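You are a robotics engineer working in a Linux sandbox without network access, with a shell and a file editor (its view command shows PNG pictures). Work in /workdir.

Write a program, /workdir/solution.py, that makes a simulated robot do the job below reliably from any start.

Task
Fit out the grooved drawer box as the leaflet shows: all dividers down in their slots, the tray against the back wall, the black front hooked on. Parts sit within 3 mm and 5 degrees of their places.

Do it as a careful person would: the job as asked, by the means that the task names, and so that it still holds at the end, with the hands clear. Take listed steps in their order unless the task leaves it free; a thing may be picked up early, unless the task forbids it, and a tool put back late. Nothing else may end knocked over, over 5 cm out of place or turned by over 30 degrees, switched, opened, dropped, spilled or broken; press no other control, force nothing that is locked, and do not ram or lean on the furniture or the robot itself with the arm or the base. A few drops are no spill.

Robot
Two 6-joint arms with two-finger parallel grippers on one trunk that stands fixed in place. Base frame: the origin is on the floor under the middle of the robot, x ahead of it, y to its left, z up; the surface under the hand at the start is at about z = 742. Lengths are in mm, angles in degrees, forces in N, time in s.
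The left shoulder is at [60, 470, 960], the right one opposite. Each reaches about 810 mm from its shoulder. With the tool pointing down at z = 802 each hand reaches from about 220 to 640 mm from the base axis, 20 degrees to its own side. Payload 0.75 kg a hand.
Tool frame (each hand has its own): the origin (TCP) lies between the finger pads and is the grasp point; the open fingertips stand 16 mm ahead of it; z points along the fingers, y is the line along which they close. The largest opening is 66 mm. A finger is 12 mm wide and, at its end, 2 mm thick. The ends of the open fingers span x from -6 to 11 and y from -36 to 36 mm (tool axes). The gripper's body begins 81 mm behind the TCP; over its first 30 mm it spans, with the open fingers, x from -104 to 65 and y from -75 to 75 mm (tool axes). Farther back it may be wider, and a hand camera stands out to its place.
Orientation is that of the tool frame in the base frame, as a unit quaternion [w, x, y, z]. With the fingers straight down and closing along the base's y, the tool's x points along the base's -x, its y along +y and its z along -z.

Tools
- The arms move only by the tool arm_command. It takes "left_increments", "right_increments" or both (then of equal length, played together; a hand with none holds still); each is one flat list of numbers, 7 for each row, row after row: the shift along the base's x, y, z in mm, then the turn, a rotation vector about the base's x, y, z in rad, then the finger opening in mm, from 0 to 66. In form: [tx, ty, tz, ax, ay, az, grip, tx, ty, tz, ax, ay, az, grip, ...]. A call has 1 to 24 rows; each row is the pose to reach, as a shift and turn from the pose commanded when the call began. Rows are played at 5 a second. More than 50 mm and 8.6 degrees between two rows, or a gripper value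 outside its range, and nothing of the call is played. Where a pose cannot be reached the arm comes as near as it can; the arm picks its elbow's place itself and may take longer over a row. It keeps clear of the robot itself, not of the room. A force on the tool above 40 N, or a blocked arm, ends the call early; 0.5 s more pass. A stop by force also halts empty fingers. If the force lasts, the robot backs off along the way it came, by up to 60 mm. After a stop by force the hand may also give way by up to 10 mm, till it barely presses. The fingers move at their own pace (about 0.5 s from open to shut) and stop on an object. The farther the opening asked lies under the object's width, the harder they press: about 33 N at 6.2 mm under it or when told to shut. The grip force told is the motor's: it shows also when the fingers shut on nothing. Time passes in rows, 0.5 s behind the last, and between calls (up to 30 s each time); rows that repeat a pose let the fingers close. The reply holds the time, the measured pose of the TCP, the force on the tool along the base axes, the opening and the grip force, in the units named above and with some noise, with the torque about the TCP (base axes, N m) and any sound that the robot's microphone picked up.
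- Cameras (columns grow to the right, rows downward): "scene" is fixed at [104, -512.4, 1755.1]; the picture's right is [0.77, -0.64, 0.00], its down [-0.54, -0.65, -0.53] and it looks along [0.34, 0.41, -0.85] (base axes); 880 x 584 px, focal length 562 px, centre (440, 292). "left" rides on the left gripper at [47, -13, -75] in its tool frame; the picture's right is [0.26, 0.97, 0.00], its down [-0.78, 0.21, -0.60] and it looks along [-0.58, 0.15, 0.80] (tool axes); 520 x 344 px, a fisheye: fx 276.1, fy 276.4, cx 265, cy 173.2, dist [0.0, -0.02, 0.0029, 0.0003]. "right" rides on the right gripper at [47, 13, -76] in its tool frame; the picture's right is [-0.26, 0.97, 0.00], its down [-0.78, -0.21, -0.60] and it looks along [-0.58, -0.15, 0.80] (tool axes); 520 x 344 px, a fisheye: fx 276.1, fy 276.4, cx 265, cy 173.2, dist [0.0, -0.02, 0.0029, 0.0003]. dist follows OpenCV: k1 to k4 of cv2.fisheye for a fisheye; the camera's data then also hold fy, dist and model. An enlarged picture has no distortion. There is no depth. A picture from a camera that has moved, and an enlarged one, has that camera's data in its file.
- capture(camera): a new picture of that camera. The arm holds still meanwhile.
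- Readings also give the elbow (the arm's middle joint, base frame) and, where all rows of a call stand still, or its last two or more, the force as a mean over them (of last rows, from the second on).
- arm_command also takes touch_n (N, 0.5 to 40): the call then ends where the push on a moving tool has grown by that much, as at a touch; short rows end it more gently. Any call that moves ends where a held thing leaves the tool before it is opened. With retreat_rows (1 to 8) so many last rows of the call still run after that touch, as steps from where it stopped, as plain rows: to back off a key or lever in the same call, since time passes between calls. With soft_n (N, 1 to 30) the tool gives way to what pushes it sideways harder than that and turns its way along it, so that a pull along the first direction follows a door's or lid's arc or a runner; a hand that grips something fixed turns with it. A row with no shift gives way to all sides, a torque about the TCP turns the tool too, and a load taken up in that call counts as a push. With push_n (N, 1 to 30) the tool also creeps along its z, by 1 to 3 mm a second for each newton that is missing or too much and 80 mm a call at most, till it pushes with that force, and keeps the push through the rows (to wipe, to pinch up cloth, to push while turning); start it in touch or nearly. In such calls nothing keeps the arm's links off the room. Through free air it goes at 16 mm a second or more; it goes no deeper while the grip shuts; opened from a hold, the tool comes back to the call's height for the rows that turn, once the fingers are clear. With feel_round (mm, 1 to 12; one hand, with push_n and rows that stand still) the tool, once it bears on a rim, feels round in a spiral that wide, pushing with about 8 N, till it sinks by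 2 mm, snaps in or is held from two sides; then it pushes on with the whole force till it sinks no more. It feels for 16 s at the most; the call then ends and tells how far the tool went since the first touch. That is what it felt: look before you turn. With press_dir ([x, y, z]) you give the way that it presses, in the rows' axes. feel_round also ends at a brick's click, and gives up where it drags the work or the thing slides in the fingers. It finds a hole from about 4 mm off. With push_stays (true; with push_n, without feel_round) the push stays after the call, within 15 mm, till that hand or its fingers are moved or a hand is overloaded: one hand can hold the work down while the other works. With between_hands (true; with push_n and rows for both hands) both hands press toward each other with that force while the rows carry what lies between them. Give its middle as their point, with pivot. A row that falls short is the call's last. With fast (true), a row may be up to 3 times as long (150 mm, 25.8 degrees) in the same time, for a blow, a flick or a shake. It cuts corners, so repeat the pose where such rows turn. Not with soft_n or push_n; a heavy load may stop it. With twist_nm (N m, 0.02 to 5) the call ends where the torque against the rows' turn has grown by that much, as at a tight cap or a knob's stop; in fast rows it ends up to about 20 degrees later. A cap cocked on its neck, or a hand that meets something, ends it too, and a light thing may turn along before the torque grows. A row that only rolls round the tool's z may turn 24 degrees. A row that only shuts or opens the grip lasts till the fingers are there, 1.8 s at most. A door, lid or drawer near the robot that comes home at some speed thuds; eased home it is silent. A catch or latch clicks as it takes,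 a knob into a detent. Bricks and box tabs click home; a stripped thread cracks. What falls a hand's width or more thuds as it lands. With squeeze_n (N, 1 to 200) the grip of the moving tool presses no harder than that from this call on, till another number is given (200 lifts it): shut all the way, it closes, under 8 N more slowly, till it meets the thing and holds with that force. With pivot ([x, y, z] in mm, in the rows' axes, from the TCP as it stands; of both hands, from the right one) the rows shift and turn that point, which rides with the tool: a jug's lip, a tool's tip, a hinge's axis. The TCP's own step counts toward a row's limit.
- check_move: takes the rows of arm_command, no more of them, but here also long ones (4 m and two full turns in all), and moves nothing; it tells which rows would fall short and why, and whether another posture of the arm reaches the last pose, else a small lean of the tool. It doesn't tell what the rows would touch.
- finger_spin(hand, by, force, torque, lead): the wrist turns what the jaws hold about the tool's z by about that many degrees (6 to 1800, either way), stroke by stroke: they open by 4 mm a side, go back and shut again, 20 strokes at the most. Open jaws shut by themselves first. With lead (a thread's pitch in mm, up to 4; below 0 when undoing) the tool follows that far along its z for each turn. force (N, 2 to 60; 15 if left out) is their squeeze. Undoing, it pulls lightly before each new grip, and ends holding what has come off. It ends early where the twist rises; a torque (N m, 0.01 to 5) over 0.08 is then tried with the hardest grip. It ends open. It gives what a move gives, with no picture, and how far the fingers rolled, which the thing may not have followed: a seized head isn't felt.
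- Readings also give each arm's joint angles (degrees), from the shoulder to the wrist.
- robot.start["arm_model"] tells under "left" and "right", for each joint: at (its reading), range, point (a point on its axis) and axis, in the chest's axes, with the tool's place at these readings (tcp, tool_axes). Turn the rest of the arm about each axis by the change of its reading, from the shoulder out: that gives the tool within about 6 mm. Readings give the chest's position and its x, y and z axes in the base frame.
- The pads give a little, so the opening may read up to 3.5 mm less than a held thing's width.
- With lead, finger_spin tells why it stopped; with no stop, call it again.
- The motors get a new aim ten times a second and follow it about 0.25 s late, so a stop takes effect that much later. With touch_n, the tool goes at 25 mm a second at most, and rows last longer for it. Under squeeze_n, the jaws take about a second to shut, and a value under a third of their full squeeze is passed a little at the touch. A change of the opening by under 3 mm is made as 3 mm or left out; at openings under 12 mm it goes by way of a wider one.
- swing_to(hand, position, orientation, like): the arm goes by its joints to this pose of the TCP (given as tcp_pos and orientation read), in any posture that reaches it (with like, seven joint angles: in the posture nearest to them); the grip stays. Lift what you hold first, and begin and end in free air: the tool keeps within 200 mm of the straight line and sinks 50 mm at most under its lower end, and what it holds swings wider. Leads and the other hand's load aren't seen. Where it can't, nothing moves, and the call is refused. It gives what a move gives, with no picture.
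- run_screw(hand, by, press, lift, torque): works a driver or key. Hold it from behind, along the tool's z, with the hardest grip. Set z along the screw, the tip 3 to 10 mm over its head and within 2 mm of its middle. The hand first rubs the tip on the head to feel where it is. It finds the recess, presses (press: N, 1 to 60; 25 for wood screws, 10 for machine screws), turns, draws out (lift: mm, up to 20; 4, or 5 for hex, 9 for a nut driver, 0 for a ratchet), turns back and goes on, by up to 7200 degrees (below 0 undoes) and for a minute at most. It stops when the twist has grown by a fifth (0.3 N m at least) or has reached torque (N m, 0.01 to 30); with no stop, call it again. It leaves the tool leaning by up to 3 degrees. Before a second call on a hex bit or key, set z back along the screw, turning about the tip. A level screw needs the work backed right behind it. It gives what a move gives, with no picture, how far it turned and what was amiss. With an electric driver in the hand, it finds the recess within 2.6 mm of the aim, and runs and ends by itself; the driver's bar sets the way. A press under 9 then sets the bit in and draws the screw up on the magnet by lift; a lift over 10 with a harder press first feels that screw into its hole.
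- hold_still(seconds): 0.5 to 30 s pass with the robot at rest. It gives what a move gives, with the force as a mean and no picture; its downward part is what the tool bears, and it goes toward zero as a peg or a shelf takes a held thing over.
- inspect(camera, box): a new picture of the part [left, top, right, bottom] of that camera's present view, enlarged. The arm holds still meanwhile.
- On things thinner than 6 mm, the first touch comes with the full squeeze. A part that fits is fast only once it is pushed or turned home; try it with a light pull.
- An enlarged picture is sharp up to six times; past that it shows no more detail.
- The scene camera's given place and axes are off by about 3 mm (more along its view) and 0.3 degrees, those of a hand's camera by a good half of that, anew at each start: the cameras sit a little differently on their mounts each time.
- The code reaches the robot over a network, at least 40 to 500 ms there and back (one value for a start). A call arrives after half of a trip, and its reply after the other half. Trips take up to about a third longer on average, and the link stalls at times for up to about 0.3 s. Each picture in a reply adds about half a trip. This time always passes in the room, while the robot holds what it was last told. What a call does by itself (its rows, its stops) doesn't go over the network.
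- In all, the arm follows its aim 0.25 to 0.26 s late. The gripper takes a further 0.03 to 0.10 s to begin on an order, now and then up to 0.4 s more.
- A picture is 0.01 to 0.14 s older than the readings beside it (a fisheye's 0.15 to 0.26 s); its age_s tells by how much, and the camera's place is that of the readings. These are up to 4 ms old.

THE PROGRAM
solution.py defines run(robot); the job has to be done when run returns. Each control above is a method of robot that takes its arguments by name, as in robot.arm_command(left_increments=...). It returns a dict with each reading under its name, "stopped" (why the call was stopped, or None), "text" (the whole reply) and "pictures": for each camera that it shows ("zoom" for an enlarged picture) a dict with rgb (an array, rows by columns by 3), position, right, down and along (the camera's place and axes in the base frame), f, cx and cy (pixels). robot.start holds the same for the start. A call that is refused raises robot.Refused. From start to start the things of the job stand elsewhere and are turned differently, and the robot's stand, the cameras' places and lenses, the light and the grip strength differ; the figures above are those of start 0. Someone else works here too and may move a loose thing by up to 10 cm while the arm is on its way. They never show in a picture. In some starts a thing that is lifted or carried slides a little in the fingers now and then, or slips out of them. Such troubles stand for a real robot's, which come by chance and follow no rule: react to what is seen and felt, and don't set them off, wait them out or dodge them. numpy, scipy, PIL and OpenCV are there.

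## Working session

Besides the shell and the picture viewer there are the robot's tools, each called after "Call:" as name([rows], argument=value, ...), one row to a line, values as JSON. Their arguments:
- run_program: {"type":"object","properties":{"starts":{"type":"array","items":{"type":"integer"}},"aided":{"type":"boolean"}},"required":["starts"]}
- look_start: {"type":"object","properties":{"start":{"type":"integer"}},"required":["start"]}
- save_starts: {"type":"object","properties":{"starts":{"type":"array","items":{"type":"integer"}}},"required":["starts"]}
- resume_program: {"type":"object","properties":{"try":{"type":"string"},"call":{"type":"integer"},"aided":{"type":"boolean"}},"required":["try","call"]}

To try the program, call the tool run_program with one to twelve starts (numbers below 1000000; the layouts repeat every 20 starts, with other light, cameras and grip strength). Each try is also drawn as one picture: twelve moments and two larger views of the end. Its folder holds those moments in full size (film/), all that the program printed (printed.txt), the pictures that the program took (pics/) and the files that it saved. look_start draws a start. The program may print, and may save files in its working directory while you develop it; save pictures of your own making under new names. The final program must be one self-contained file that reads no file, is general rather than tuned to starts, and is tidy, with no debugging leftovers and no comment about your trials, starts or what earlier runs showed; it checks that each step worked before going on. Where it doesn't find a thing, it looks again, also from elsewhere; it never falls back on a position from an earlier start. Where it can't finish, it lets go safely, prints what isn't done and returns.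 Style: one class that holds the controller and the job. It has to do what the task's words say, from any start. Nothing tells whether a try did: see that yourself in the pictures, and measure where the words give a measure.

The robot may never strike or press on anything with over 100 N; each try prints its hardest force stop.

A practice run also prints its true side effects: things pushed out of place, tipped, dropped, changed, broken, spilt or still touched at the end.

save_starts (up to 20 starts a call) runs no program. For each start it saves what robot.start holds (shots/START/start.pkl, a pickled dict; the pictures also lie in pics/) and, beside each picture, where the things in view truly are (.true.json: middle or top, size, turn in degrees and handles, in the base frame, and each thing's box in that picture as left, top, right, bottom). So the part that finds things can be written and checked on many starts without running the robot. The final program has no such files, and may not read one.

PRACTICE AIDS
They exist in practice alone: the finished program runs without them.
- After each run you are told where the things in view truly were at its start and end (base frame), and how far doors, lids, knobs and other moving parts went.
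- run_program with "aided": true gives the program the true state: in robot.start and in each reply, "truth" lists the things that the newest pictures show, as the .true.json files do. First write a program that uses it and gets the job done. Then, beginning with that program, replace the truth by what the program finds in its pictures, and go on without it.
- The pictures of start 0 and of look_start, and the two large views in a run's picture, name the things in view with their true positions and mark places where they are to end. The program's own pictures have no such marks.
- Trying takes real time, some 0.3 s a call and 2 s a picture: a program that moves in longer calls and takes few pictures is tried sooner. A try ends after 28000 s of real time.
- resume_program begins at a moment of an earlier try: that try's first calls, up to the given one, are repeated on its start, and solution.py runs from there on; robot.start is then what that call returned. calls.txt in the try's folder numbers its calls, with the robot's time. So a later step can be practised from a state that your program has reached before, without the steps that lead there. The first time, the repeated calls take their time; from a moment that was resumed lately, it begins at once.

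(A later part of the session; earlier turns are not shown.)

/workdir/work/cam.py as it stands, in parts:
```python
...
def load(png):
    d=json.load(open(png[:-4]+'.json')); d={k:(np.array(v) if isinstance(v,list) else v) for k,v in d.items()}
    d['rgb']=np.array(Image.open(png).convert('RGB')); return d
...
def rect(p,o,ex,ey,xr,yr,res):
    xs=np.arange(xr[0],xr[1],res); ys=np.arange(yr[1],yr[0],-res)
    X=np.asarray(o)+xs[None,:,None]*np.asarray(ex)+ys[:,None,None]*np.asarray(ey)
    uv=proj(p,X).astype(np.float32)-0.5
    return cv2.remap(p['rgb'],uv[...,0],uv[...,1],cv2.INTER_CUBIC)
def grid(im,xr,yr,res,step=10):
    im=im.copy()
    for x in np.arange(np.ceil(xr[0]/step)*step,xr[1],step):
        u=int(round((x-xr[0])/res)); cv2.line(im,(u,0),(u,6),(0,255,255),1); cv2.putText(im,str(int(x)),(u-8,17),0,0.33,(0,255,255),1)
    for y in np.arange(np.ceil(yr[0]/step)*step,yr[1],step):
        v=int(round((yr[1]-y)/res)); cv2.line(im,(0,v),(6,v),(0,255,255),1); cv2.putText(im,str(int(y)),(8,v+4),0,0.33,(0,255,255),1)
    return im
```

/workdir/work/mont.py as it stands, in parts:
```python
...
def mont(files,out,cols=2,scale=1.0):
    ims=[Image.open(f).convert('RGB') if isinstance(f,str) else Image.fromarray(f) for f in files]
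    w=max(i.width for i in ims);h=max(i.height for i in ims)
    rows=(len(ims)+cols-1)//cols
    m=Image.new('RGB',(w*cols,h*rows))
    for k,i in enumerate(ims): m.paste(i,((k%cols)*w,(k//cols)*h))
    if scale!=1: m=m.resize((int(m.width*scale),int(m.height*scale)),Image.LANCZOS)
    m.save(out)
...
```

```bash
cd /workdir; cat work/vis.py
```

```text
import numpy as np, cv2
from kin import *

def expm(xi,about=np.zeros(3)):
    R=rv(xi[3:]); return T(R,about-R@about+xi[:3])
def apply(M,P): return P@M[:3,:3].T+M[:3,3]

class Shape:
    def __init__(self,solids,cuts=(),step=7.0,skip=None):
        self.solids=np.array(solids,float).reshape(-1,3,2)
        cuts=np.array(cuts,float).reshape(-1,3,2)
        both=np.concatenate([self.solids,cuts])
        ticks=[np.unique(both[:,a]) for a in range(3)]
        mid=np.stack(np.meshgrid(*[(t[1:]+t[:-1])/2 for t in ticks],indexing='ij'),-1)[...,None,:]
        inside=lambda b:((mid>b[:,:,0])&(mid<b[:,:,1])).all(-1).any(-1)
        full=np.pad(inside(self.solids)&~inside(cuts),1).astype(int)
        P,D,E=[],[],[]
        for a in range(3):
            b,c=[k for k in range(3) if k!=a]
            f=full.transpose(a,b,c)
            crease=(f[:,1:,1:]+f[:,:-1,1:]+f[:,1:,:-1]+f[:,:-1,:-1])%2
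            for j,k in zip(*np.nonzero(crease.any(0))):
                ends=ticks[a][np.nonzero(np.diff(crease[:,j,k]))[0]]
                for lo,hi in ends.reshape(-1,2):
                    if hi-lo<4.5: continue
                    n=max(1,int((hi-lo-3)/step+0.5))
                    p=np.zeros((n,3)); p[:,a]=lo+1.5+(np.arange(n)+.5)*(hi-lo-3)/n; p[:,b]=ticks[b][j]; p[:,c]=ticks[c][k]
                    P.append(p); D.append(np.tile(np.eye(3)[a]*min((hi-lo-3)/n,step)/2,(n,1))); E+= [len(P)-1]*n
        self.P,self.D,self.E=np.concatenate(P),np.concatenate(D),np.array(E)

def hidden(eye,P,M,solids,grow=-0.15):
    e=apply(inv(M),eye); p=apply(inv(M),P)
    d=e-p; d[np.abs(d)<1e-9]=1e-9
    lo=(solids[None,:,:,0]-grow-p[:,None])/d[:,None]; hi=(solids[None,:,:,1]+grow-p[:,None])/d[:,None]
    t0=np.minimum(lo,hi).max(-1); t1=np.maximum(lo,hi).min(-1)
    return ((t1>t0)&(t1>0)&(t0<1)).any(-1)

class View:
    def __init__(self,pic):
        self.rgb=pic['rgb']; self.f=pic['f']; self.c=np.array([pic['cx'],pic['cy']])-0.5
        R=np.array([pic['right'],pic['down'],pic['along']]).T
        self.told=T(Rot.from_matrix(R).as_matrix(),pic['position']); self.pose=self.told.copy()
        self.img=cv2.GaussianBlur(np.log(self.rgb.astype(np.float32)+25),(0,0),0.9)
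        self.size=np.array(self.rgb.shape[1::-1]); self._dt=None
    def pix(self,P):
        c=apply(inv(self.pose),P); return c[...,:2]/np.maximum(c[...,2:],1)*self.f+self.c
    def inside(self,u,m=4): return ((u>m)&(u<self.size-1-m)).all(-1)
    def dt(self):
        if self._dt is None:
            gx=cv2.Sobel(self.img,cv2.CV_32F,1,0)/8; gy=cv2.Sobel(self.img,cv2.CV_32F,0,1)/8
            xx,yy,xy=[cv2.GaussianBlur(a.sum(-1),(0,0),0.8) for a in (gx*gx,gy*gy,gx*gy)]
            ang=0.5*np.arctan2(2*xy,xx-yy); mag=np.sqrt(np.hypot(xx-yy,2*xy))
            low=max(0.012,2.5*np.median(mag))
            e=cv2.Canny((mag*np.cos(ang)*1e4).astype(np.int16),(mag*np.sin(ang)*1e4).astype(np.int16),low*1e4,low*1.8e4,L2gradient=True)>0
            self.edges=e
            self._dt=np.stack([cv2.distanceTransform((~(e&(np.abs(np.sin(ang-k*np.pi/12))<0.26))).astype(np.uint8),cv2.DIST_L2,3) for k in range(12)])
        return self._dt
    def normals(self,P,D):
        t=self.pix(P+D)-self.pix(P-D); L=np.linalg.norm(t,axis=-1,keepdims=True)+1e-9
        return np.stack([-t[:,1],t[:,0]],-1)/L,t/2
    def peaks(self,P,D,reach):
        u=self.pix(P); n,t=self.normals(P,D); o=np.arange(-reach-2,reach+3)
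        g=(u[:,None,None]+o[None,:,None,None]*n[:,None,None]+np.linspace(-.8,.8,5)[None,None,:,None]*t[:,None,None]).astype(np.float32)
        prof=cv2.remap(self.img,g.reshape(len(P),-1,2),None,cv2.INTER_LINEAR,borderMode=cv2.BORDER_REPLICATE).reshape(len(P),len(o),5,3).mean(2)
        m=np.linalg.norm(prof[:,2:]-prof[:,:-2],axis=-1)/2
        a,b,c=m[:,:-2],m[:,1:-1],m[:,2:]
        top=(b>a)&(b>=c)
        off=o[2:-2]+np.where(top,0.5*(a-c)/np.minimum(a-2*b+c,-1e-9),0)
        return u,n,off,np.where(top,b,0)

def visible(view,shape,M,others=()):
    P=apply(M,shape.P); eye=view.pose[:3,3]
    ok=view.inside(view.pix(P))&(apply(inv(view.pose),P)[:,2]>30)
    idx=np.nonzero(ok)[0]
    idx=idx[~hidden(eye,P[idx],M,shape.solids)]
    for s,N in others: idx=idx[~hidden(eye,P[idx],N,s)]
    return idx

def search(view,P,D,axes,about,rng,n0=3000,px_end=1.2,n=300,rounds=14):
    """axes: k x 6 twists (world, about a point), one sigma each. Returns the best motion of the points."""
    dt=view.dt()
    if len(P)>260: k=rng.choice(len(P),260,replace=False); P,D=P[k],D[k]
    nn,_=view.normals(P,D); b=np.round(np.arctan2(nn[:,1],nn[:,0])/(np.pi/12)).astype(int)%12
    C=inv(view.pose); Q=(P-about).astype(np.float32)
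    def pixels(z):
        xi=z@axes; R=(C[:3,:3]@Rot.from_rotvec(xi[:,3:]).as_matrix()).astype(np.float32); t=apply(C,about+xi[:,:3]).astype(np.float32)
        c=Q@R.transpose(0,2,1)+t[:,None]
        return c[...,:2]/np.maximum(c[...,2:],1)*view.f+view.c
    def dist(z):
        u=np.rint(pixels(z)).astype(int); ok=view.inside(u,0); u=np.clip(u,0,view.size-1)
        return np.where(ok,dt[b,u[...,1],u[...,0]],99)
    k=len(axes); J=((pixels(np.eye(k)*0.1)-pixels(np.zeros((1,k))))*nn).sum(-1)*10
    H=J@J.T/len(P); w,V=np.linalg.eigh(H); px=np.sqrt(w)
    s=max(px_end*1.5,np.exp(np.log(np.maximum(px,1)[-3:]).mean())*0.25)
    z=rng.normal(size=(n0,k)); z[0]=0; d=dist(z)
    for r,sig in enumerate(np.geomspace(s,px_end,rounds)):
        sc=(1/(1+(d/sig)**2)).mean(1)-0.004*(z*z).sum(1)
        keep=np.argsort(-sc)[:max(8,int(60*0.82**r))]; z,d=z[keep],d[keep]
        new=z[rng.integers(len(z),size=n)]+(rng.normal(size=(n,k))*np.minimum(0.5,sig/np.maximum(px,1e-6))*rng.uniform(.2,1,(n,1)))@V.T
        z,d=np.concatenate([z,new]),np.concatenate([d,dist(new)])
    sc=(1/(1+(d/px_end)**2)).mean(1); i=np.argmax(sc-0.004*(z*z).sum(1))
    return expm(z[i]@axes,about),sc[i]

def rows(view,P,D,about,reach,sig):
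    u,n,off,m=view.peaks(P,D,reach)
    w=m/(m+0.03)*(m>0.008)/(1+(off/sig)**2)**2
    k=w.argmax(1); i=np.arange(len(P)); r=off[i,k]; w=w[i,k]
    c=apply(inv(view.pose),P)
    g=np.concatenate([n,-(n*c[:,:2]).sum(1,keepdims=True)/c[:,2:]],1)*view.f/c[:,2:]@view.pose[:3,:3].T
    return np.concatenate([g,np.cross(P-about,g)],1),r,w

def refine(view,items,prior,about,sigs=(3,2,1.4,1,1,1)):
    """moves all points together; returns the motion"""
    P=np.concatenate([p for p,d in items]); D=np.concatenate([d for p,d in items]); M=np.eye(4)
    for sig in sigs:
        J,r,w=rows(view,apply(M,P),D@M[:3,:3].T,about,int(2.5*sig+1),sig)
        x=np.r_[apply(M,about)-about,logr(M[:3,:3])]
        H=(J.T*w)@J+np.diag(1/prior**2)
        M=expm(np.linalg.solve(H,J.T@(w*r)-x/prior**2),about)@M
    return M,r,w,H

def draw(view,items,scale=1,col=(0,255,255)):
    im=cv2.resize(view.rgb,None,fx=scale,fy=scale,interpolation=cv2.INTER_CUBIC)
    for P,D in items:
        for a,b in zip((view.pix(P-D*.4)+.5)*scale-.5,(view.pix(P+D*.4)+.5)*scale-.5):
            cv2.line(im,tuple(np.rint(a*16).astype(int)),tuple(np.rint(b*16).astype(int)),col,1,cv2.LINE_AA,4)
    return im

V=110/3
def slot(u,w=7): return [u-w/2,u+w/2]
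FL=8
BOX=Shape([[-172,172,-122,122,0,FL],[-172,-160,-122,122,0,85],[160,172,-122,122,0,85],[-172,172,-122,-110,0,85],[-172,172,110,122,0,85]],
  [[-165,165,*slot(v),FL,85] for v in (-V,V)]+[[*slot(u),0,115,FL,85] for u in (-96,32,96)]+[[*slot(u),-115,0,FL,85] for u in (-32,32,96)]+[[-172,-160,*slot(v,22),81,85] for v in (-75,75)])
LONG=Shape([[-164,164,-3,3,0,42]],[[*slot(u),-3,3,21,42] for u in (-96,-32,32,96)])
CROSS=Shape([[-114,114,-3,3,0,42]],[[*slot(v),-3,3,0,21] for v in (-V,V)])
SHORT=Shape([[-73.5,73.5,-3,3,0,42]])
SMALL=Shape([[-50.5,50.5,-3,3,0,26]],step=5)
TRAY=Shape([[-55,55,-108.5,108.5,0,4],[-55,-47,-108.5,108.5,0,30],[47,55,-108.5,108.5,0,30],[-55,55,-108.5,-101.5,0,30],[-55,55,101.5,108.5,0,30]],[[-51,51,*slot(v),4,30] for v in (-35,35)])
FRONT=Shape([[-8.3,8.3,-135,135,0,114.5]]+[b for v in (-75,75) for b in ([8.3,10,*slot(v,20),78,97],[8.3,24.5,*slot(v,20),76,78],[22.5,24.5,*slot(v,20),62,78])],step=5)
RACK=Shape([[-l/2,l/2,y-3,y+3,8,50] for l,y in zip((328,328,228,228,147,147),np.arange(6)*42-105)],[[*slot(u),-110,-50,29,50] for u in (-96,-32,32,96)])
def pts(view,shape,M,others=()):
    i=visible(view,shape,M,others); return apply(M,shape.P[i]),shape.D[i]@M[:3,:3].T
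def edge_report(view,shape,M,others=(),reach=8,minn=3):
    i=visible(view,shape,M,others); P=apply(M,shape.P[i]); D=shape.D[i]@M[:3,:3].T
    J,r,w=rows(view,P,D,M[:3,3],reach,reach/2); g=J[:,:3]@M[:3,:3]
    for e in np.unique(shape.E[i]):
        k=shape.E[i]==e
        if k.sum()<minn: continue
        a=np.abs(shape.D[i][k][0]).argmax(); p=shape.P[i][k].mean(0); gm=g[k].mean(0); n=np.linalg.norm(gm)
        print('xyz'[a],p.round(1),k.sum(),'dir',(gm/n).round(2),'off %.2f sd %.2f w %.2f'%(np.median(r[k])/n,r[k].std()/n,w[k].mean()))
```

```bash
cd /workdir; cat work/exp.py; cat work/reach.py; cat work/mont.py; cat solution.py
```

```text
import pickle, numpy as np
from kin import *
from vis import expm, apply
from cam import proj
from scipy.optimize import least_squares
def true_of(h,x,M): return expm(x[6:12],np.array([430,0,850.]))@fk(h,ik(h,M)+x[:6])
def calib(s):
    X={}
    for h in SH:
        D=[x for x in pickle.load(open(f'/workdir/work/cal{s}.pkl','rb')) if x[0]==h and x[5]>.3]
        Ms=[reading(x[2],h) for x in D]; Ts=[x[4]@inv(x[3])@M for x,M in zip(D,Ms)]
        def f(x):
            o=[]
            for M,t in zip(Ms,Ts):
                p=true_of(h,x,M)@T(None,x[12:15]); o+=list((t-p)[:3,3])+list(logr(t[:3,:3]@p[:3,:3].T)/.004)
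            return np.r_[o,x/np.array([.03]*6+[8]*3+[.01]*3+[2]*3)]
        X[h]=least_squares(f,np.zeros(15)).x
    return X
class Bot:
    def __init__(s,robot,X):
        s.r=robot; s.X=X; s.last=robot.start; s.cmd={}; s.grip={h:66 for h in SH}; s.log=[]
        for h in SH:
            M=reading(s.last,h); s.last=robot.swing_to(hand=h,position=list(M[:3,3]),orientation=quat(M[:3,:3])); s.cmd[h]=M
        s.scene=robot.start['pictures']['scene']
    def want(s,h,M):
        x=s.X[h]; q=ik(h,inv(expm(x[6:12],np.array([430,0,850.])))@M); return fk(h,q-x[:6])
    def now(s,h): return true_of(h,s.X[h],reading(s.last,h))
    def play(s,paths,**kw):
        n=len(next(iter(paths.values())))
        for a in range(0,n,24):
            inc={}
            for h,p in paths.items():
                c=s.cmd[h]; inc[h+'_increments']=[float(v) for M in p[a:a+24] for v in [*(M-c)[:3,3],*logr(M[:3,:3]@c[:3,:3].T),s.grip[h]]]; s.cmd[h]=p[a:a+24][-1]
            s.last=s.r.arm_command(**inc,**kw)
            if s.last['stopped']: print('stopped',s.last['stopped'])
    def go(s,h,M,step=30,joint=False,raw=False,**kw):
        M=M if raw else s.want(h,M); c=s.cmd[h]
        if joint:
            a,b=ik(h,c),ik(h,M); n=int(max(np.abs(b-a).max()/.05,np.linalg.norm((M-c)[:3,3])/25))+1
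            return s.play({h:[fk(h,a+(b-a)*k/n) for k in range(1,n+1)]},**kw)
        d=logr(M[:3,:3]@c[:3,:3].T); n=int(max(np.linalg.norm((M-c)[:3,3])/step,np.linalg.norm(d)/.12))+1
        s.play({h:[T(rv(d*k/n)@c[:3,:3],c[:3,3]+(M-c)[:3,3]*k/n) for k in range(1,n+1)]},**kw)
    def fix(s,h,M,n=2):
        for i in range(n):
            W=s.want(h,M); s.go(h,fk(h,ik(h,s.cmd[h])+ik(h,W)-ik(h,reading(s.last,h))),raw=True)
    def jaws(s,h,o,**kw): s.grip[h]=o; s.play({h:[s.cmd[h]]*4},**kw)
    def show(s,h,tag=''):
        l=s.last; print(tag,h[0],s.now(h)[:3,3].round(1),'cmd-read',(s.cmd[h]-reading(l,h))[:3,3].round(1),'F',l[h+'_ft_force'],l[h+'_ft_torque'],'open',l[h+'_opening'],l[h+'_grip_force'])
    def zoom(s,X,half,tag=''):
        p=s.scene; u=proj(p,X); hh=half*p['f']/np.linalg.norm(X-p['position'])
        r=s.r.inspect(camera='scene',box=[int(u[0]-hh),int(u[1]-hh*.66),int(u[0]+hh),int(u[1]+hh*.66)])
        s.log.append((tag,{h:s.now(h) for h in SH},s.last,r['pictures']['zoom'])); return r
if __name__=='__main__':
    for s in (3,16): pickle.dump(calib(s),open(f'X{s}.pkl','wb'))
import json,numpy as np
from kin import *
def layout(s):
    t=json.load(open(f'/workdir/shots/{s}/pics/000_scene.true.json'))['things']; d={}
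    for x in t: d.setdefault(x['name'],[]).append(T(rz(np.radians(x['yaw'])),x['centre']))
    return d
def ok(h,M):
    w=M[:3,3]-M[:3,2]*L3-SH[h]
    if np.linalg.norm(w)>597: return False
    q=np.degrees(ik(h,M))
    return q[1]<69 and q[4]<124 and abs(q[3])<172
def G(s,z,th,y=0): return T(ry(th)@DOWN,[s,y,z])
def best(h,poses,smax,z,y=0,thmax=60):
    for th in range(0,thmax+1,5):
        for a in np.arange(0,smax+1,10):
            for st in (1,-1):
                for ss in (1,-1):
                    g=G(a*ss,z,np.radians(th*st),y)
                    if all(ok(h,P@g) and ok(h,T(None,[0,0,50])@P@g) for P in poses): return f'{th:2d}/{int(a):2d}'
    return ' --- '
if __name__=='__main__':
  for s in range(20):
    d=layout(s); B=d['grooved drawer box'][0]; out=[]
    slots=[('L',T(None,[0,36.7,-15]),70,16,0),('L',T(None,[0,-36.7,-15]),70,16,0),('C',T(rz(np.pi/2),[32,0,-15]),70,16,0),('C',T(rz(np.pi/2),[96,0,-15]),70,16,0),('S',T(rz(np.pi/2),[-96,40,-15]),40,16,0),('S',T(rz(np.pi/2),[-32,-40,-15]),40,16,0),('T',T(rz(np.pi/2),[54,0,21]),30,10,0),('t',T(None,[105,36,25]),20,10,0),('t',T(None,[105,-36,25]),20,10,0),('F',T(rz(np.pi/2),[-181,0,15]),30,50,0)]
    for n,P,sm,z,y in slots:
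        out.append(n+' '+best('left',[B@P],sm,z)+'|'+best('right',[B@P],sm,z))
    print(f'{s:2d}',' '.join(out))
  for s in range(20):
    d=layout(s); out=[]
    for n,h,sm,z in (('long divider','left',70,16),('cross divider','left',70,16),('short divider','left',40,16),('tray divider','right',20,10)):
        for P in d.get(n,[]): out.append(n[0]+' '+best(h,[P],sm,z))
    P=d['top tray'][0]
    for e in (-1,1): out.append('T '+best('right',[P@T(rz(np.pi/2),[e*51,0,0])],0,10))
    out.append('F '+best('right',[d['hook-on drawer front'][0]@T(rz(np.pi/2))],0,50))
    print(f'{s:2d}',' '.join(out))
import sys
from PIL import Image
def mont(files,out,cols=2,scale=1.0):
    ims=[Image.open(f).convert('RGB') if isinstance(f,str) else Image.fromarray(f) for f in files]
    w=max(i.width for i in ims);h=max(i.height for i in ims)
    rows=(len(ims)+cols-1)//cols
    m=Image.new('RGB',(w*cols,h*rows))
    for k,i in enumerate(ims): m.paste(i,((k%cols)*w,(k//cols)*h))
    if scale!=1: m=m.resize((int(m.width*scale),int(m.height*scale)),Image.LANCZOS)
    m.save(out)
if __name__=='__main__':
    mont(sys.argv[3:],'/workdir/work/v.png',int(sys.argv[1]),float(sys.argv[2]))
import numpy as np, pickle, sys
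sys.path.insert(0,'/workdir/work')
from exp import *
def run(robot):
    b=Bot(robot,{h:np.zeros(15) for h in SH}); log=[]
    b.go('right',T(rz(0.3)@ry(-.2)@DOWN,[480,-250,930]),joint=True)
    b.go('left',T(rz(-0.3)@ry(-.2)@DOWN,[420,50,900]),joint=True)
    q0={h:ik(h,b.cmd[h]) for h in SH}
    def step(d,tag,rows=1):
        b.play({h:[fk(h,q0[h]+np.radians(d))]*rows for h in SH}); log.append((tag,d,q0,b.last))
    z=np.zeros(6)
    for i in range(8): b.last=robot.hold_still(seconds=0.5); log.append(('hold',z,q0,b.last))
    for i in range(8): step(z,'still')
    seq=list(range(1,9))+list(range(7,-9,-1))+list(range(-7,5))
    for js in ([0,3],[1,5],[2],[4]):
        for k in seq:
            d=z.copy(); d[js]=k*np.array([.1,.2,.15,.12,.12,.12])[js]; step(d,str(js))
        step(z,'z')
    pickle.dump(log,open('log.pkl','wb'))
```

View /workdir/start0/pics/000_scene.png

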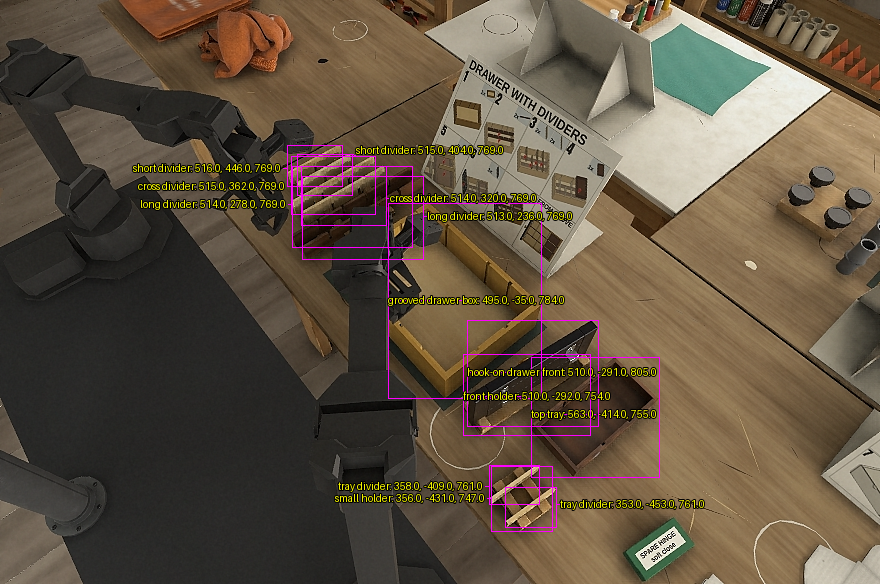

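```bash
cd /workdir/work; python3 reach.py; python3 - <<'E'
import json
for s in range(20):
    t=json.load(open(f'/workdir/shots/{s}/pics/000_scene.true.json'))['things']
    print(s,' '.join(f"{x['name'][:7]}({x['centre'][0]:.0f},{x['centre'][1]:.0f},{x['yaw']:.0f})" for x in t if 'divider' not in x['name'] or 'holder' in x['name']))
print(t)
E
```

```text
 0 L 25/60| 5/60 L  0/70| 0/ 0 C 35/70| 0/10 C  --- | 0/ 0 S  5/30| ---  S  0/40| 0/40 T  --- | 0/ 0 t  --- | 0/ 0 t 50/20| 0/ 0 F  0/ 0| --- 
 1 L  0/ 0| 0/70 L  --- | 5/70 C  0/10| ---  C  0/ 0| ---  S  0/30| 0/ 0 S 10/40| ---  T  0/10| ---  t  0/ 0|50/20 t  --- | ---  F 35/30| 0/ 0
 2 L 45/70| ---  L 25/70| 0/20 C  --- | 0/40 C  --- | 0/10 S  --- |35/30 S  --- | 0/30 T  --- | 0/30 t  --- | ---  t  --- | 0/ 0 F  0/20|50/30
 3 L 30/70| 0/30 L  0/30|10/70 C  0/40| 0/40 C  0/ 0| 0/ 0 S  --- | ---  S  5/30|40/40 T  0/30| 0/20 t 20/10| 0/ 0 t  0/ 0| 0/10 F  --- | --- 
 4 L  0/60|20/60 L  0/10| ---  C  0/ 0| 5/70 C  0/ 0| 0/50 S  --- |35/40 S 10/40|45/40 T  0/ 0|15/30 t  0/ 0| 5/20 t  0/ 0| ---  F  --- | --- 
 5 L 35/70| 0/ 0 L  0/30| 0/10 C  0/40| 0/ 0 C  0/ 0| 0/ 0 S 55/40| 0/40 S  5/30| 0/40 T  0/30| 0/ 0 t 25/10| 0/ 0 t  0/ 0| 0/ 0 F  --- | --- 
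 6 L 25/60| 5/60 L  0/70| 0/ 0 C 35/70| 0/10 C  --- | 0/ 0 S  5/30| ---  S  0/40| 0/40 T  --- | 0/ 0 t  --- | 0/ 0 t 50/20| 0/ 0 F  0/ 0| --- 
 7 L  --- | 0/ 0 L  --- | 0/ 0 C 20/70| 0/ 0 C 10/70| 0/ 0 S  --- | 0/ 0 S 30/40| 0/ 0 T 30/20| 0/ 0 t  --- | 0/ 0 t  --- | 0/ 0 F  --- |60/30
 8 L 20/60| 0/20 L  --- | 0/40 C  0/70| ---  C  0/50| ---  S 20/30| 0/ 0 S 30/40| 0/30 T 10/30| ---  t 15/10|35/10 t  --- |40/20 F  --- | 0/ 0
 9 L 10/60| 0/20 L  0/30| 0/ 0 C 20/70| 0/ 0 C  --- | 0/ 0 S  0/ 0|40/40 S  0/ 0| 0/ 0 T  --- | 0/ 0 t  --- | 0/ 0 t 35/20| 0/ 0 F  0/ 0| --- 
10 L  0/ 0|30/70 L  0/10| 0/60 C  0/ 0|20/60 C  0/60| ---  S  0/ 0| 5/30 S  0/ 0| 0/20 T  0/20|40/30 t  5/20| ---  t 30/10|45/20 F  0/ 0| 0/ 0
11 L 40/70| 0/ 0 L 20/70| 0/ 0 C  --- | 0/ 0 C  --- | 0/ 0 S 30/30| 5/40 S  --- | 0/ 0 T  --- | 0/ 0 t  --- | 0/ 0 t  --- | 0/ 0 F  0/ 0|35/20
12 L  --- |15/60 L  --- |20/60 C  0/60| ---  C  0/60| ---  S  5/40| 5/40 S 25/30| ---  T 10/30| ---  t  --- | ---  t  --- | ---  F 35/30| 0/ 0
13 L  0/60|20/60 L  0/ 0|50/70 C  0/ 0|30/60 C  0/ 0| 0/70 S 30/30| ---  S  0/ 0| ---  T  0/ 0|30/30 t  0/ 0| 5/10 t  0/ 0|30/10 F  --- | --- 
14 L 15/70| 0/ 0 L  --- | 0/ 0 C 20/70| 0/ 0 C 40/70| 0/50 S  0/10| 0/ 0 S 25/40| 0/ 0 T 40/30| 0/ 0 t  --- |20/10 t  --- | 5/10 F  0/30| 0/ 0
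15 L  --- | 0/ 0 L  --- | 0/10 C 30/60| 0/ 0 C 15/70| 0/ 0 S  --- |35/40 S 50/40|10/40 T 35/30| 0/ 0 t  --- | 0/ 0 t  --- | 0/ 0 F  --- | --- 
16 L  5/70| 0/50 L  0/30| ---  C  0/30| 0/50 C  0/ 0| 0/20 S  --- |25/30 S 15/40|30/30 T  0/10| 5/30 t  0/ 0| 0/ 0 t  0/ 0|40/20 F  --- | --- 
17 L  5/70|20/20 L  5/70| 0/ 0 C  --- | 0/ 0 C  --- | 0/ 0 S  0/ 0| 0/40 S  --- | 0/ 0 T  --- | 0/ 0 t 60/20| ---  t 60/20| 0/ 0 F  0/ 0|10/20
18 L 15/70| 0/ 0 L  0/ 0| 0/70 C  0/10| 0/ 0 C  0/ 0| 0/ 0 S 30/40|25/40 S  0/10|20/40 T  0/ 0| 0/ 0 t  5/10| 0/ 0 t  0/ 0| 0/ 0 F  --- | --- 
19 L  5/70| 5/70 L  0/10| ---  C  0/20| 5/60 C  0/ 0| 0/30 S  --- | ---  S  5/40|45/40 T  0/ 0|10/30 t  0/ 0| 0/ 0 t  0/ 0|30/20 F  --- | --- 
 0 l  0/ 0 l  0/ 0 c  0/ 0 c  0/ 0 s  0/ 0 s  0/ 0 t  0/ 0 t  0/ 0 T  0/ 0 T  0/ 0 F  0/ 0
 1 l  0/ 0 l  0/ 0 c  0/ 0 c  0/ 0 s  0/ 0 s  0/ 0 t  0/ 0 t  0/ 0 T  0/ 0 T  0/ 0 F  0/ 0
 2 l  0/ 0 l  0/ 0 c  0/ 0 c  0/ 0 s  0/ 0 s  0/ 0 t  0/ 0 t  0/ 0 T  5/ 0 T  0/ 0 F  0/ 0
 3 l  0/ 0 l  0/ 0 c  0/ 0 c  0/ 0 s  0/ 0 s  0/ 0 t  0/ 0 t  0/ 0 T  0/ 0 T  0/ 0 F  0/ 0
 4 l  0/ 0 l  0/ 0 c  0/ 0 c  0/ 0 s  0/ 0 s  0/ 0 t  0/ 0 t  0/ 0 T  0/ 0 T  0/ 0 F  0/ 0
 5 l  0/ 0 l  0/ 0 c  0/ 0 c  0/ 0 s  0/ 0 s  0/ 0 t  0/ 0 t  0/ 0 T  0/ 0 T  0/ 0 F  0/ 0
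 6 l  0/ 0 l  0/ 0 c  0/ 0 c  0/ 0 s  0/ 0 s  0/ 0 t  0/ 0 t  0/ 0 T  0/ 0 T  0/ 0 F  0/ 0
 7 l  0/ 0 l  0/ 0 c  0/ 0 c  0/ 0 s  0/ 0 s  0/ 0 t  0/ 0 t  0/ 0 T  0/ 0 T  0/ 0 F  0/ 0
 8 l  0/ 0 l  0/ 0 c  0/ 0 c  0/ 0 s  0/ 0 s  0/ 0 t  0/ 0 t  0/ 0 T  5/ 0 T  0/ 0 F  0/ 0
 9 l  0/ 0 l  0/ 0 c  0/ 0 c  0/ 0 s  0/ 0 s  0/ 0 t  0/ 0 t  0/ 0 T  0/ 0 T  0/ 0 F  0/ 0
10 l  0/ 0 l  0/ 0 c  0/ 0 c  0/ 0 s  0/ 0 s  0/ 0 t  0/ 0 t  0/ 0 T  0/ 0 T  0/ 0 F  0/ 0
11 l  0/ 0 l  0/ 0 c  0/ 0 c  0/ 0 s  0/ 0 s  0/ 0 t  0/ 0 t  0/ 0 T  0/ 0 T  0/ 0 F  0/ 0
12 l  0/ 0 l  0/ 0 c  0/ 0 c  0/ 0 s  0/ 0 s  0/ 0 t  0/ 0 t  0/ 0 T  0/ 0 T  0/ 0 F  0/ 0
13 l  0/ 0 l  0/ 0 c  0/ 0 c  0/ 0 s  0/ 0 s  0/ 0 t  0/ 0 t  0/ 0 T  0/ 0 T  0/ 0 F  0/ 0
14 l  0/ 0 l  0/ 0 c  0/ 0 c  0/ 0 s  0/ 0 s  0/ 0 t  0/ 0 t  0/ 0 T  0/ 0 T  0/ 0 F  0/ 0
15 l  0/20 l  0/ 0 c  0/ 0 c  0/ 0 s  0/ 0 s  0/ 0 t  0/ 0 t  0/ 0 T  0/ 0 T  0/ 0 F  0/ 0
16 l  0/ 0 l  0/ 0 c  0/ 0 c  0/ 0 s  0/ 0 s  0/ 0 t  0/ 0 t  0/ 0 T  0/ 0 T  0/ 0 F  0/ 0
17 l  0/ 0 l  0/ 0 c  0/ 0 c  0/ 0 s  0/ 0 s  0/ 0 t  0/ 0 t  0/ 0 T  0/ 0 T  0/ 0 F  0/ 0
18 l  0/ 0 l  0/ 0 c  0/ 0 c  0/ 0 s  0/ 0 s  0/ 0 t  0/ 0 t  0/ 0 T  0/ 0 T  0/ 0 F  0/ 0
19 l  0/ 0 l  0/ 0 c  0/ 0 c  0/ 0 s  0/ 0 s  0/ 0 t  0/ 0 t  0/ 0 T  0/ 0 T  0/ 0 F  0/ 0
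0 grooved(495,-35,-90) top tra(563,-414,-92) hook-on(510,-291,-98) front h(510,-292,-98) small h(356,-431,-97)
1 grooved(489,36,65) top tra(581,-396,-80) hook-on(444,-248,-88) divider(501,395,-100) front h(444,-249,-88)
2 grooved(559,-80,-76) top tra(640,-491,-112) hook-on(479,-335,-84) front h(479,-336,-84) divider(554,312,-105) small h(437,-460,-68)
3 grooved(491,-2,-173) top tra(558,-384,-93) hook-on(457,-274,-90) divider(477,340,-81) front h(457,-275,-90)
4 grooved(506,45,170) top tra(554,-450,-84) hook-on(485,-306,-89) front h(485,-307,-89) divider(494,352,-99) small h(348,-410,-89)
5 grooved(437,-45,-177) top tra(529,-500,-76) hook-on(548,-338,-96) divider(510,313,-88) front h(548,-339,-96) small h(325,-441,-121)
6 grooved(495,-35,-90) top tra(567,-452,-84) hook-on(498,-303,-92) divider(545,330,-92) front h(498,-304,-92) small h(356,-416,-72)
7 grooved(446,-140,-177) top tra(567,-466,-98) hook-on(492,-345,-91) divider(466,319,-89) front h(492,-346,-91)
8 grooved(496,-34,63) top tra(647,-432,-98) hook-on(593,-294,-90) divider(480,359,-101) small h(389,-374,-66)
9 grooved(445,-35,-90) top tra(538,-448,-113) hook-on(432,-273,-92) front h(432,-274,-92) small h(324,-384,-87) drawer (709,-90,-90)
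10 grooved(446,59,5) top tra(557,-409,-87) hook-on(408,-283,-93) divider(412,358,-85) front h(408,-284,-93) small h(370,-408,-110) drawer (749,-54,-89)
11 grooved(476,-121,-86) top tra(540,-530,-108) hook-on(442,-386,-88) divider(422,257,-76)
12 grooved(550,35,60) top tra(593,-394,-91) hook-on(489,-236,-88) front h(489,-237,-88) divider(563,424,-85) small h(406,-380,-87)
13 grooved(507,81,-168) top tra(573,-392,103) hook-on(507,-233,-95) front h(507,-234,-95) small h(368,-347,-76) divider(583,419,-97)
14 grooved(447,-89,3) top tra(562,-474,-91) hook-on(405,-334,-84) front h(405,-335,-84) divider(433,318,-97) drawer (754,-174,-89) small h(321,-480,-113)
15 grooved(517,-114,-175) top tra(635,-517,-94) hook-on(484,-386,-93) front h(484,-387,-93) small h(421,-545,-119)
16 grooved(495,11,170) top tra(625,-431,-95) hook-on(429,-294,-92) divider(510,365,-97) front h(429,-295,-92) small h(421,-436,-57)
17 grooved(459,-69,-55) top tra(529,-480,-87) hook-on(437,-357,-90) divider(503,300,-97) front h(437,-358,-90)
18 grooved(448,-3,-173) top tra(510,-485,-86) hook-on(495,-341,-83) divider(458,321,-93) front h(496,-342,-83) small h(314,-456,-111)
19 grooved(502,31,177) top tra(570,-455,-97) hook-on(494,-305,-91) divider(456,363,-82) front h(494,-306,-91)
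[{'name': 'grooved drawer box', 'centre': [502.0, 31.0, 784.0], 'size': [344.0, 244.0, 85.0], 'yaw': 177.0, 'tilt': 0, 'foot_top_z': [742.0, 827.0], 'box': [350, 222, 525, 353]}, {'name': 'long divider', 'centre': [471.0, 259.0, 769.0], 'size': [328.0, 6.0, 42.0], 'yaw': 8.0, 'tilt': 0, 'foot_top_z': [748.0, 790.0], 'box': [326, 213, 428, 277]}, {'name': 'cross divider', 'centre': [459.0, 343.0, 769.0], 'size': [228.0, 6.0, 42.0], 'yaw': 8.0, 'tilt': 0, 'foot_top_z': [748.0, 790.0], 'box': [323, 213, 378, 252]}, {'name': 'short divider', 'centre': [447.0, 426.0, 769.0], 'size': [147.0, 6.0, 42.0], 'yaw': 8.0, 'tilt': 0, 'foot_top_z': [748.0, 790.0], 'box': [317, 198, 364, 230]}, {'name': 'long divider', 'centre': [465.0, 301.0, 769.0], 'size': [328.0, 6.0, 42.0], 'yaw': 8.0, 'tilt': 0, 'foot_top_z': [748.0, 790.0], 'box': [316, 215, 416, 269]}, {'name': 'cross divider', 'centre': [453.0, 384.0, 769.0], 'size': [228.0, 6.0, 42.0], 'yaw': 8.0, 'tilt': 0, 'foot_top_z': [748.0, 790.0], 'box': [314, 206, 378, 246]}, {'name': 'short divider', 'centre': [441.0, 467.0, 769.0], 'size': [147.0, 6.0, 42.0], 'yaw': 8.0, 'tilt': 0, 'foot_top_z': [748.0, 790.0], 'box': [308, 192, 354, 225]}, {'name': 'top tray', 'centre': [570.0, -455.0, 755.0], 'size': [110.0, 217.0, 30.0], 'yaw': -97.0, 'tilt': 0, 'foot_top_z': [740.0, 770.0], 'box': [531, 371, 648, 452]}, {'name': 'tray divider', 'centre': [377.0, -410.0, 761.0], 'size': [101.0, 6.0, 26.0], 'yaw': -9.0, 'tilt': 0, 'foot_top_z': [748.0, 774.0], 'box': [480, 421, 525, 447]}, {'name': 'tray divider', 'centre': [370.0, -453.0, 761.0], 'size': [101.0, 6.0, 26.0], 'yaw': -9.0, 'tilt': 0, 'foot_top_z': [748.0, 774.0], 'box': [490, 437, 536, 463]}, {'name': 'hook-on drawer front', 'centre': [494.0, -305.0, 805.0], 'size': [53.0, 270.0, 115.0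], 'yaw': -91.0, 'tilt': 0, 'foot_top_z': [748.0, 863.0], 'box': [463, 320, 574, 410]}, {'name': 'divider holder', 'centre': [456.0, 363.0, 751.0], 'size': [250.0, 136.0, 22.0], 'yaw': -82.0, 'tilt': 0, 'foot_top_z': [740.0, 762.0], 'box': [308, 203, 403, 251]}, {'name': 'front holder', 'centre': [494.0, -306.0, 754.0], 'size': [60.0, 260.0, 28.0], 'yaw': -91.0, 'tilt': 0, 'foot_top_z': [740.0, 768.0], 'box': [460, 357, 572, 418]}]
```

```bash
cd /workdir/work; python3 mont.py 3 0.75 ../shots/{1,2,4,5,6,7,8,9,10}/pics/000_scene.png; ls ../runs; ls ../runs/006_start3 ../runs/007*; python3 -c "
import pickle;d=pickle.load(open('../shots/3/start.pkl','rb'));print(d.keys());print(d['arm_model']);print(d['text'])"
```

```text
002_start2
003_start2
004_start2
005_start3
006_start16
006_start3
007_start3
008_start16
008_start3
../runs/006_start3:
calls.txt
film
film.png
log.pkl
pics
printed.txt
solution.py

../runs/007_start3:
calls.txt
film
film.png
log.pkl
pics
printed.txt
solution.py
dict_keys(['stopped', 'text', 'clock', 'left_tcp_pos', 'left_orientation', 'left_ft_force', 'left_ft_torque', 'left_opening', 'left_grip_force', 'left_joint angles', 'left_elbow', 'right_tcp_pos', 'right_orientation', 'right_ft_force', 'right_ft_torque', 'right_opening', 'right_grip_force', 'right_joint angles', 'right_elbow', 'chest position', 'chest axes', 'pictures', 'arm_model'])
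{'left': {'at': [26.51, 15.56, 0.0, 81.34, 0.12, 84.03, 26.36], 'range': [[-175.0, 175.0], [-104.0, 70.0], [0.0, 0.0], [2.0, 178.0], [-175.0, 175.0], [-105.0, 126.0], [-175.0, 175.0]], 'point': [[60.0, 470.0, -48.0], [60.0, 470.0, 0.0], [60.0, 470.0, 0.0], [183.4, 408.5, 273.0], [361.0, 319.8, 249.0], [449.9, 275.5, 236.9], [448.2, 276.1, 132.2]], 'axis': [[0.0, 0.0, -1.0], [0.4464, 0.8948, 0.0], [0.0, 0.0, 0.0], [0.4464, 0.8948, 0.0], [-0.8883, 0.4432, 0.1203], [0.4462, 0.8949, -0.002], [0.0156, -0.0055, 0.9999]], 'slides': [False, False, False, False, False, False, False], 'tcp': [446.8, 276.6, 37.2], 'tool_axes': [[-0.9999, 0.0017, 0.0148], [0.0018, 1.0, 0.0055], [-0.0148, 0.0055, -0.9999]]}, 'right': {'at': [61.38, 22.0, 0.0, 60.37, 0.21, 98.64, 61.03], 'range': [[-175.0, 175.0], [-104.0, 70.0], [0.0, 0.0], [2.0, 178.0], [-175.0, 175.0], [-105.0, 126.0], [-175.0, 175.0]], 'point': [[60.0, -470.0, -48.0], [60.0, -470.0, 0.0], [60.0, -470.0, 0.0], [140.3, -322.9, 255.8], [235.2, -148.9, 282.4], [282.7, -61.9, 295.7], [281.5, -63.3, 190.9]], 'axis': [[0.0, 0.0, 1.0], [-0.8778, 0.479, 0.0], [0.0, 0.0, 0.0], [-0.8778, 0.479, 0.0], [0.4748, 0.87, 0.1327], [-0.878, 0.4786, 0.0036], [-0.0116, -0.0138, -0.9998]], 'slides': [False, False, False, False, False, False, False], 'tcp': [280.5, -64.6, 96.0], 'tool_axes': [[-0.9999, -0.0057, 0.0109], [-0.0059, 0.9999, -0.0138], [-0.0108, -0.0138, -0.9998]]}}
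clock: 0.0
left_tcp_pos: [446.7, 276.6, 997.2]
left_orientation: [-0.007, 0.001, 1.0, 0.003]
left_ft_force: [0.3, -0.3, 0.0]
left_ft_torque: [-0.02, 0.0, -0.02]
left_opening: 66.0
left_grip_force: 0.1
left_joint angles: [26.5, 15.6, 0.0, 81.3, 0.1, 84.0, 26.4]
left_elbow: [183.0, 409.1, 1233.0]
right_tcp_pos: [280.4, -64.4, 1056.1]
right_orientation: [-0.005, -0.003, 1.0, -0.007]
right_ft_force: [-0.4, 0.3, -0.6]
right_ft_torque: [0.03, -0.02, 0.01]
right_opening: 66.0
right_grip_force: 0.0
right_joint angles: [61.4, 22.0, 0.0, 60.4, 0.2, 98.6, 61.0]
right_elbow: [140.1, -322.7, 1216.1]
chest position: [-0.1, 0.0, 959.8]
chest axes: [[1.0, 0.0004, 0.0], [-0.0004, 1.0, 0.0], [0.0, 0.0, 1.0]]
```

View /workdir/work/v.png

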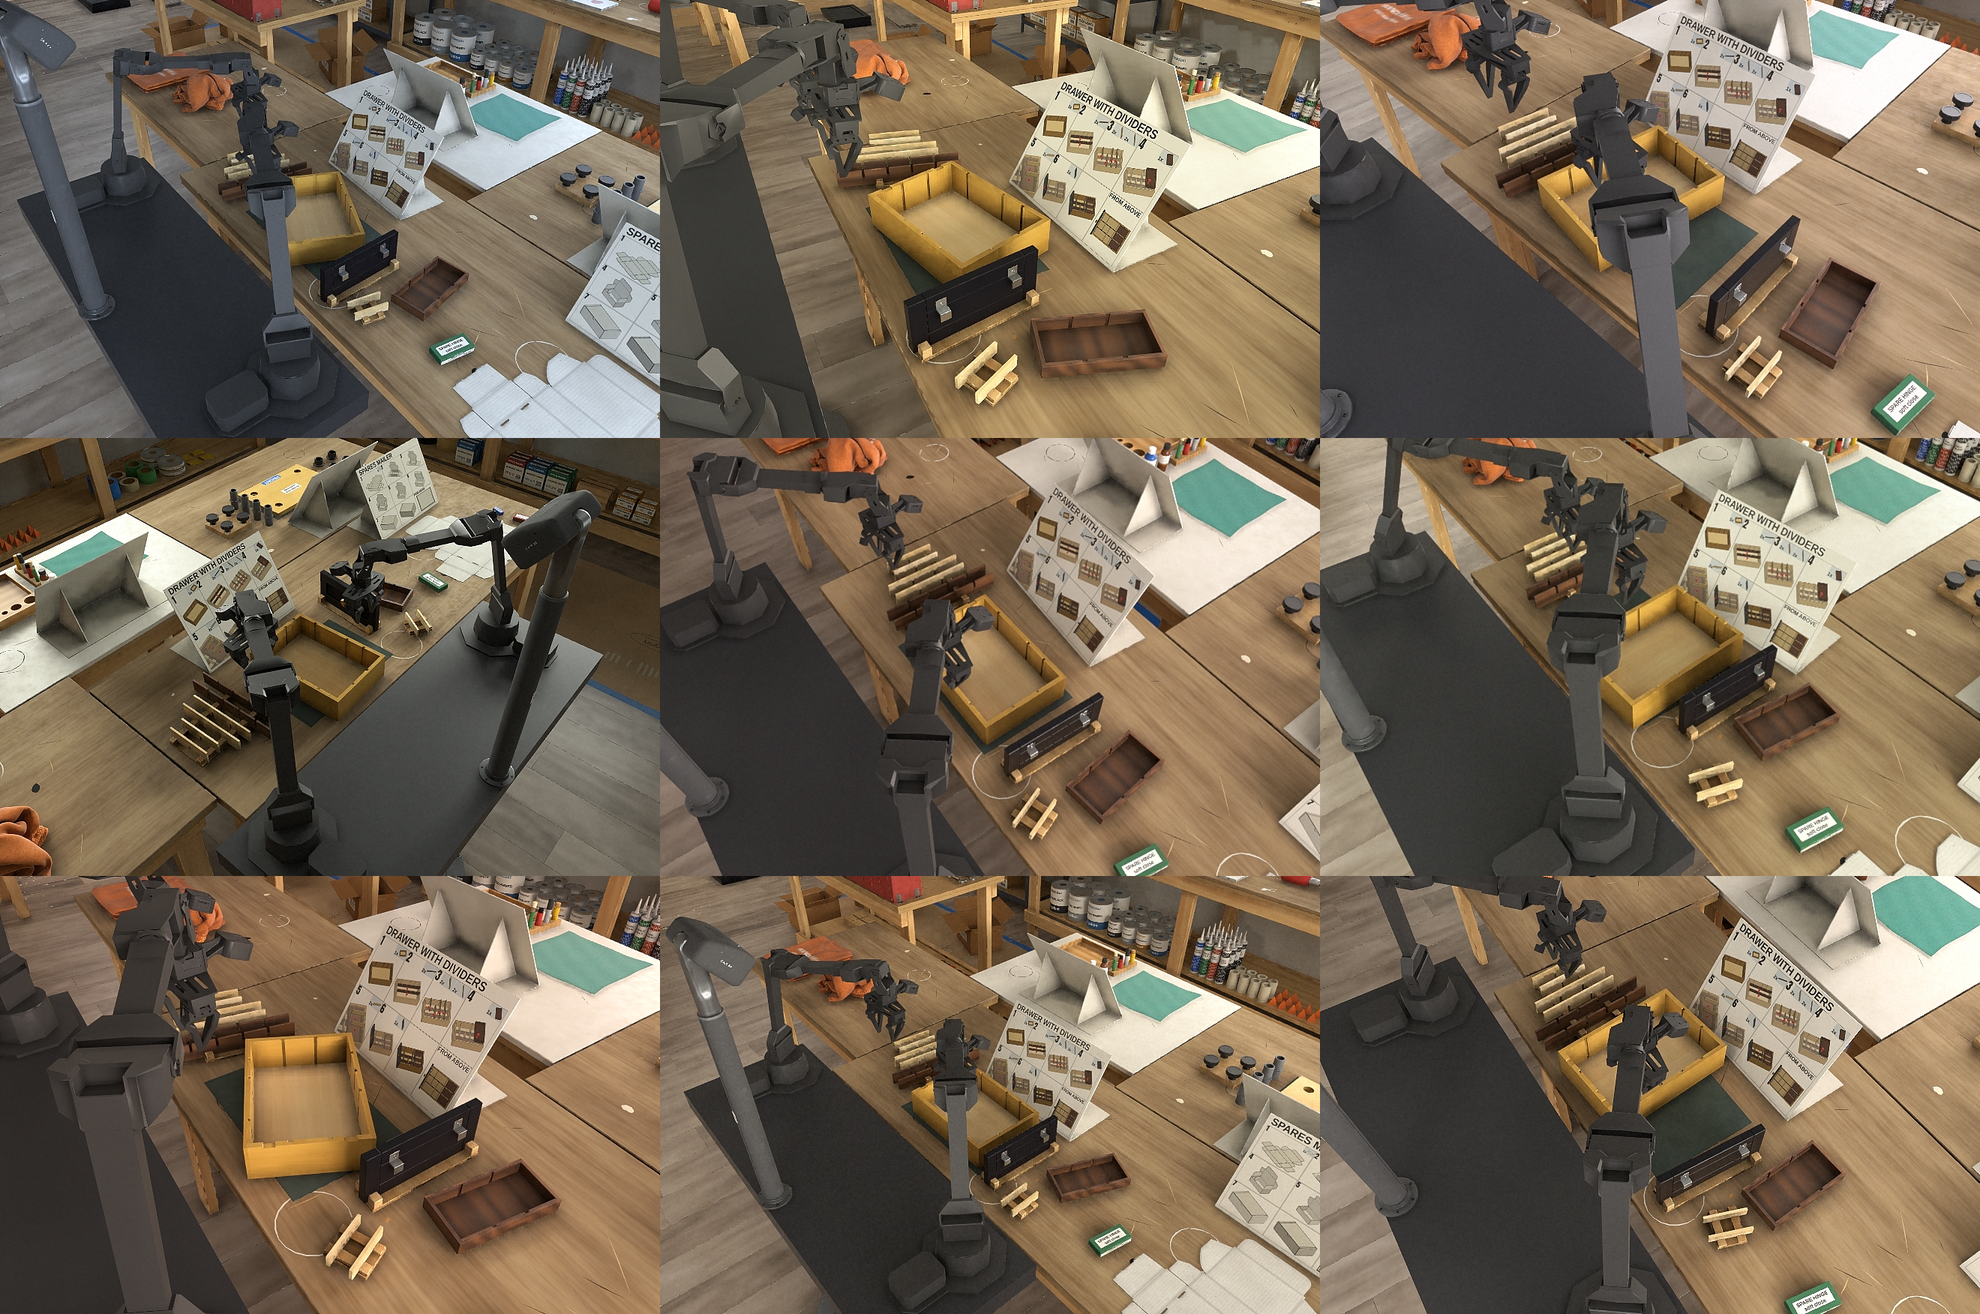

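```bash
cd /workdir/work; cat > a3.py <<'E'
import json,numpy as np,cv2
from cam import *
from mont import mont
ims=[]
for s in range(20):
    p=load(f'../shots/{s}/pics/000_scene.png')
    xr,yr=(-450,450),(200,850)
    im=rect(p,[0,0,741],[0,-1,0],[1,0,0],xr,yr,2.0)
    im=grid(im,xr,yr,2.0,100); cv2.putText(im,str(s),(400,300),0,0.7,(255,255,255),2); ims.append(im)
mont(ims,'v.png',4,1.0)
E
python3 a3.py
```

```text
(no output)
```

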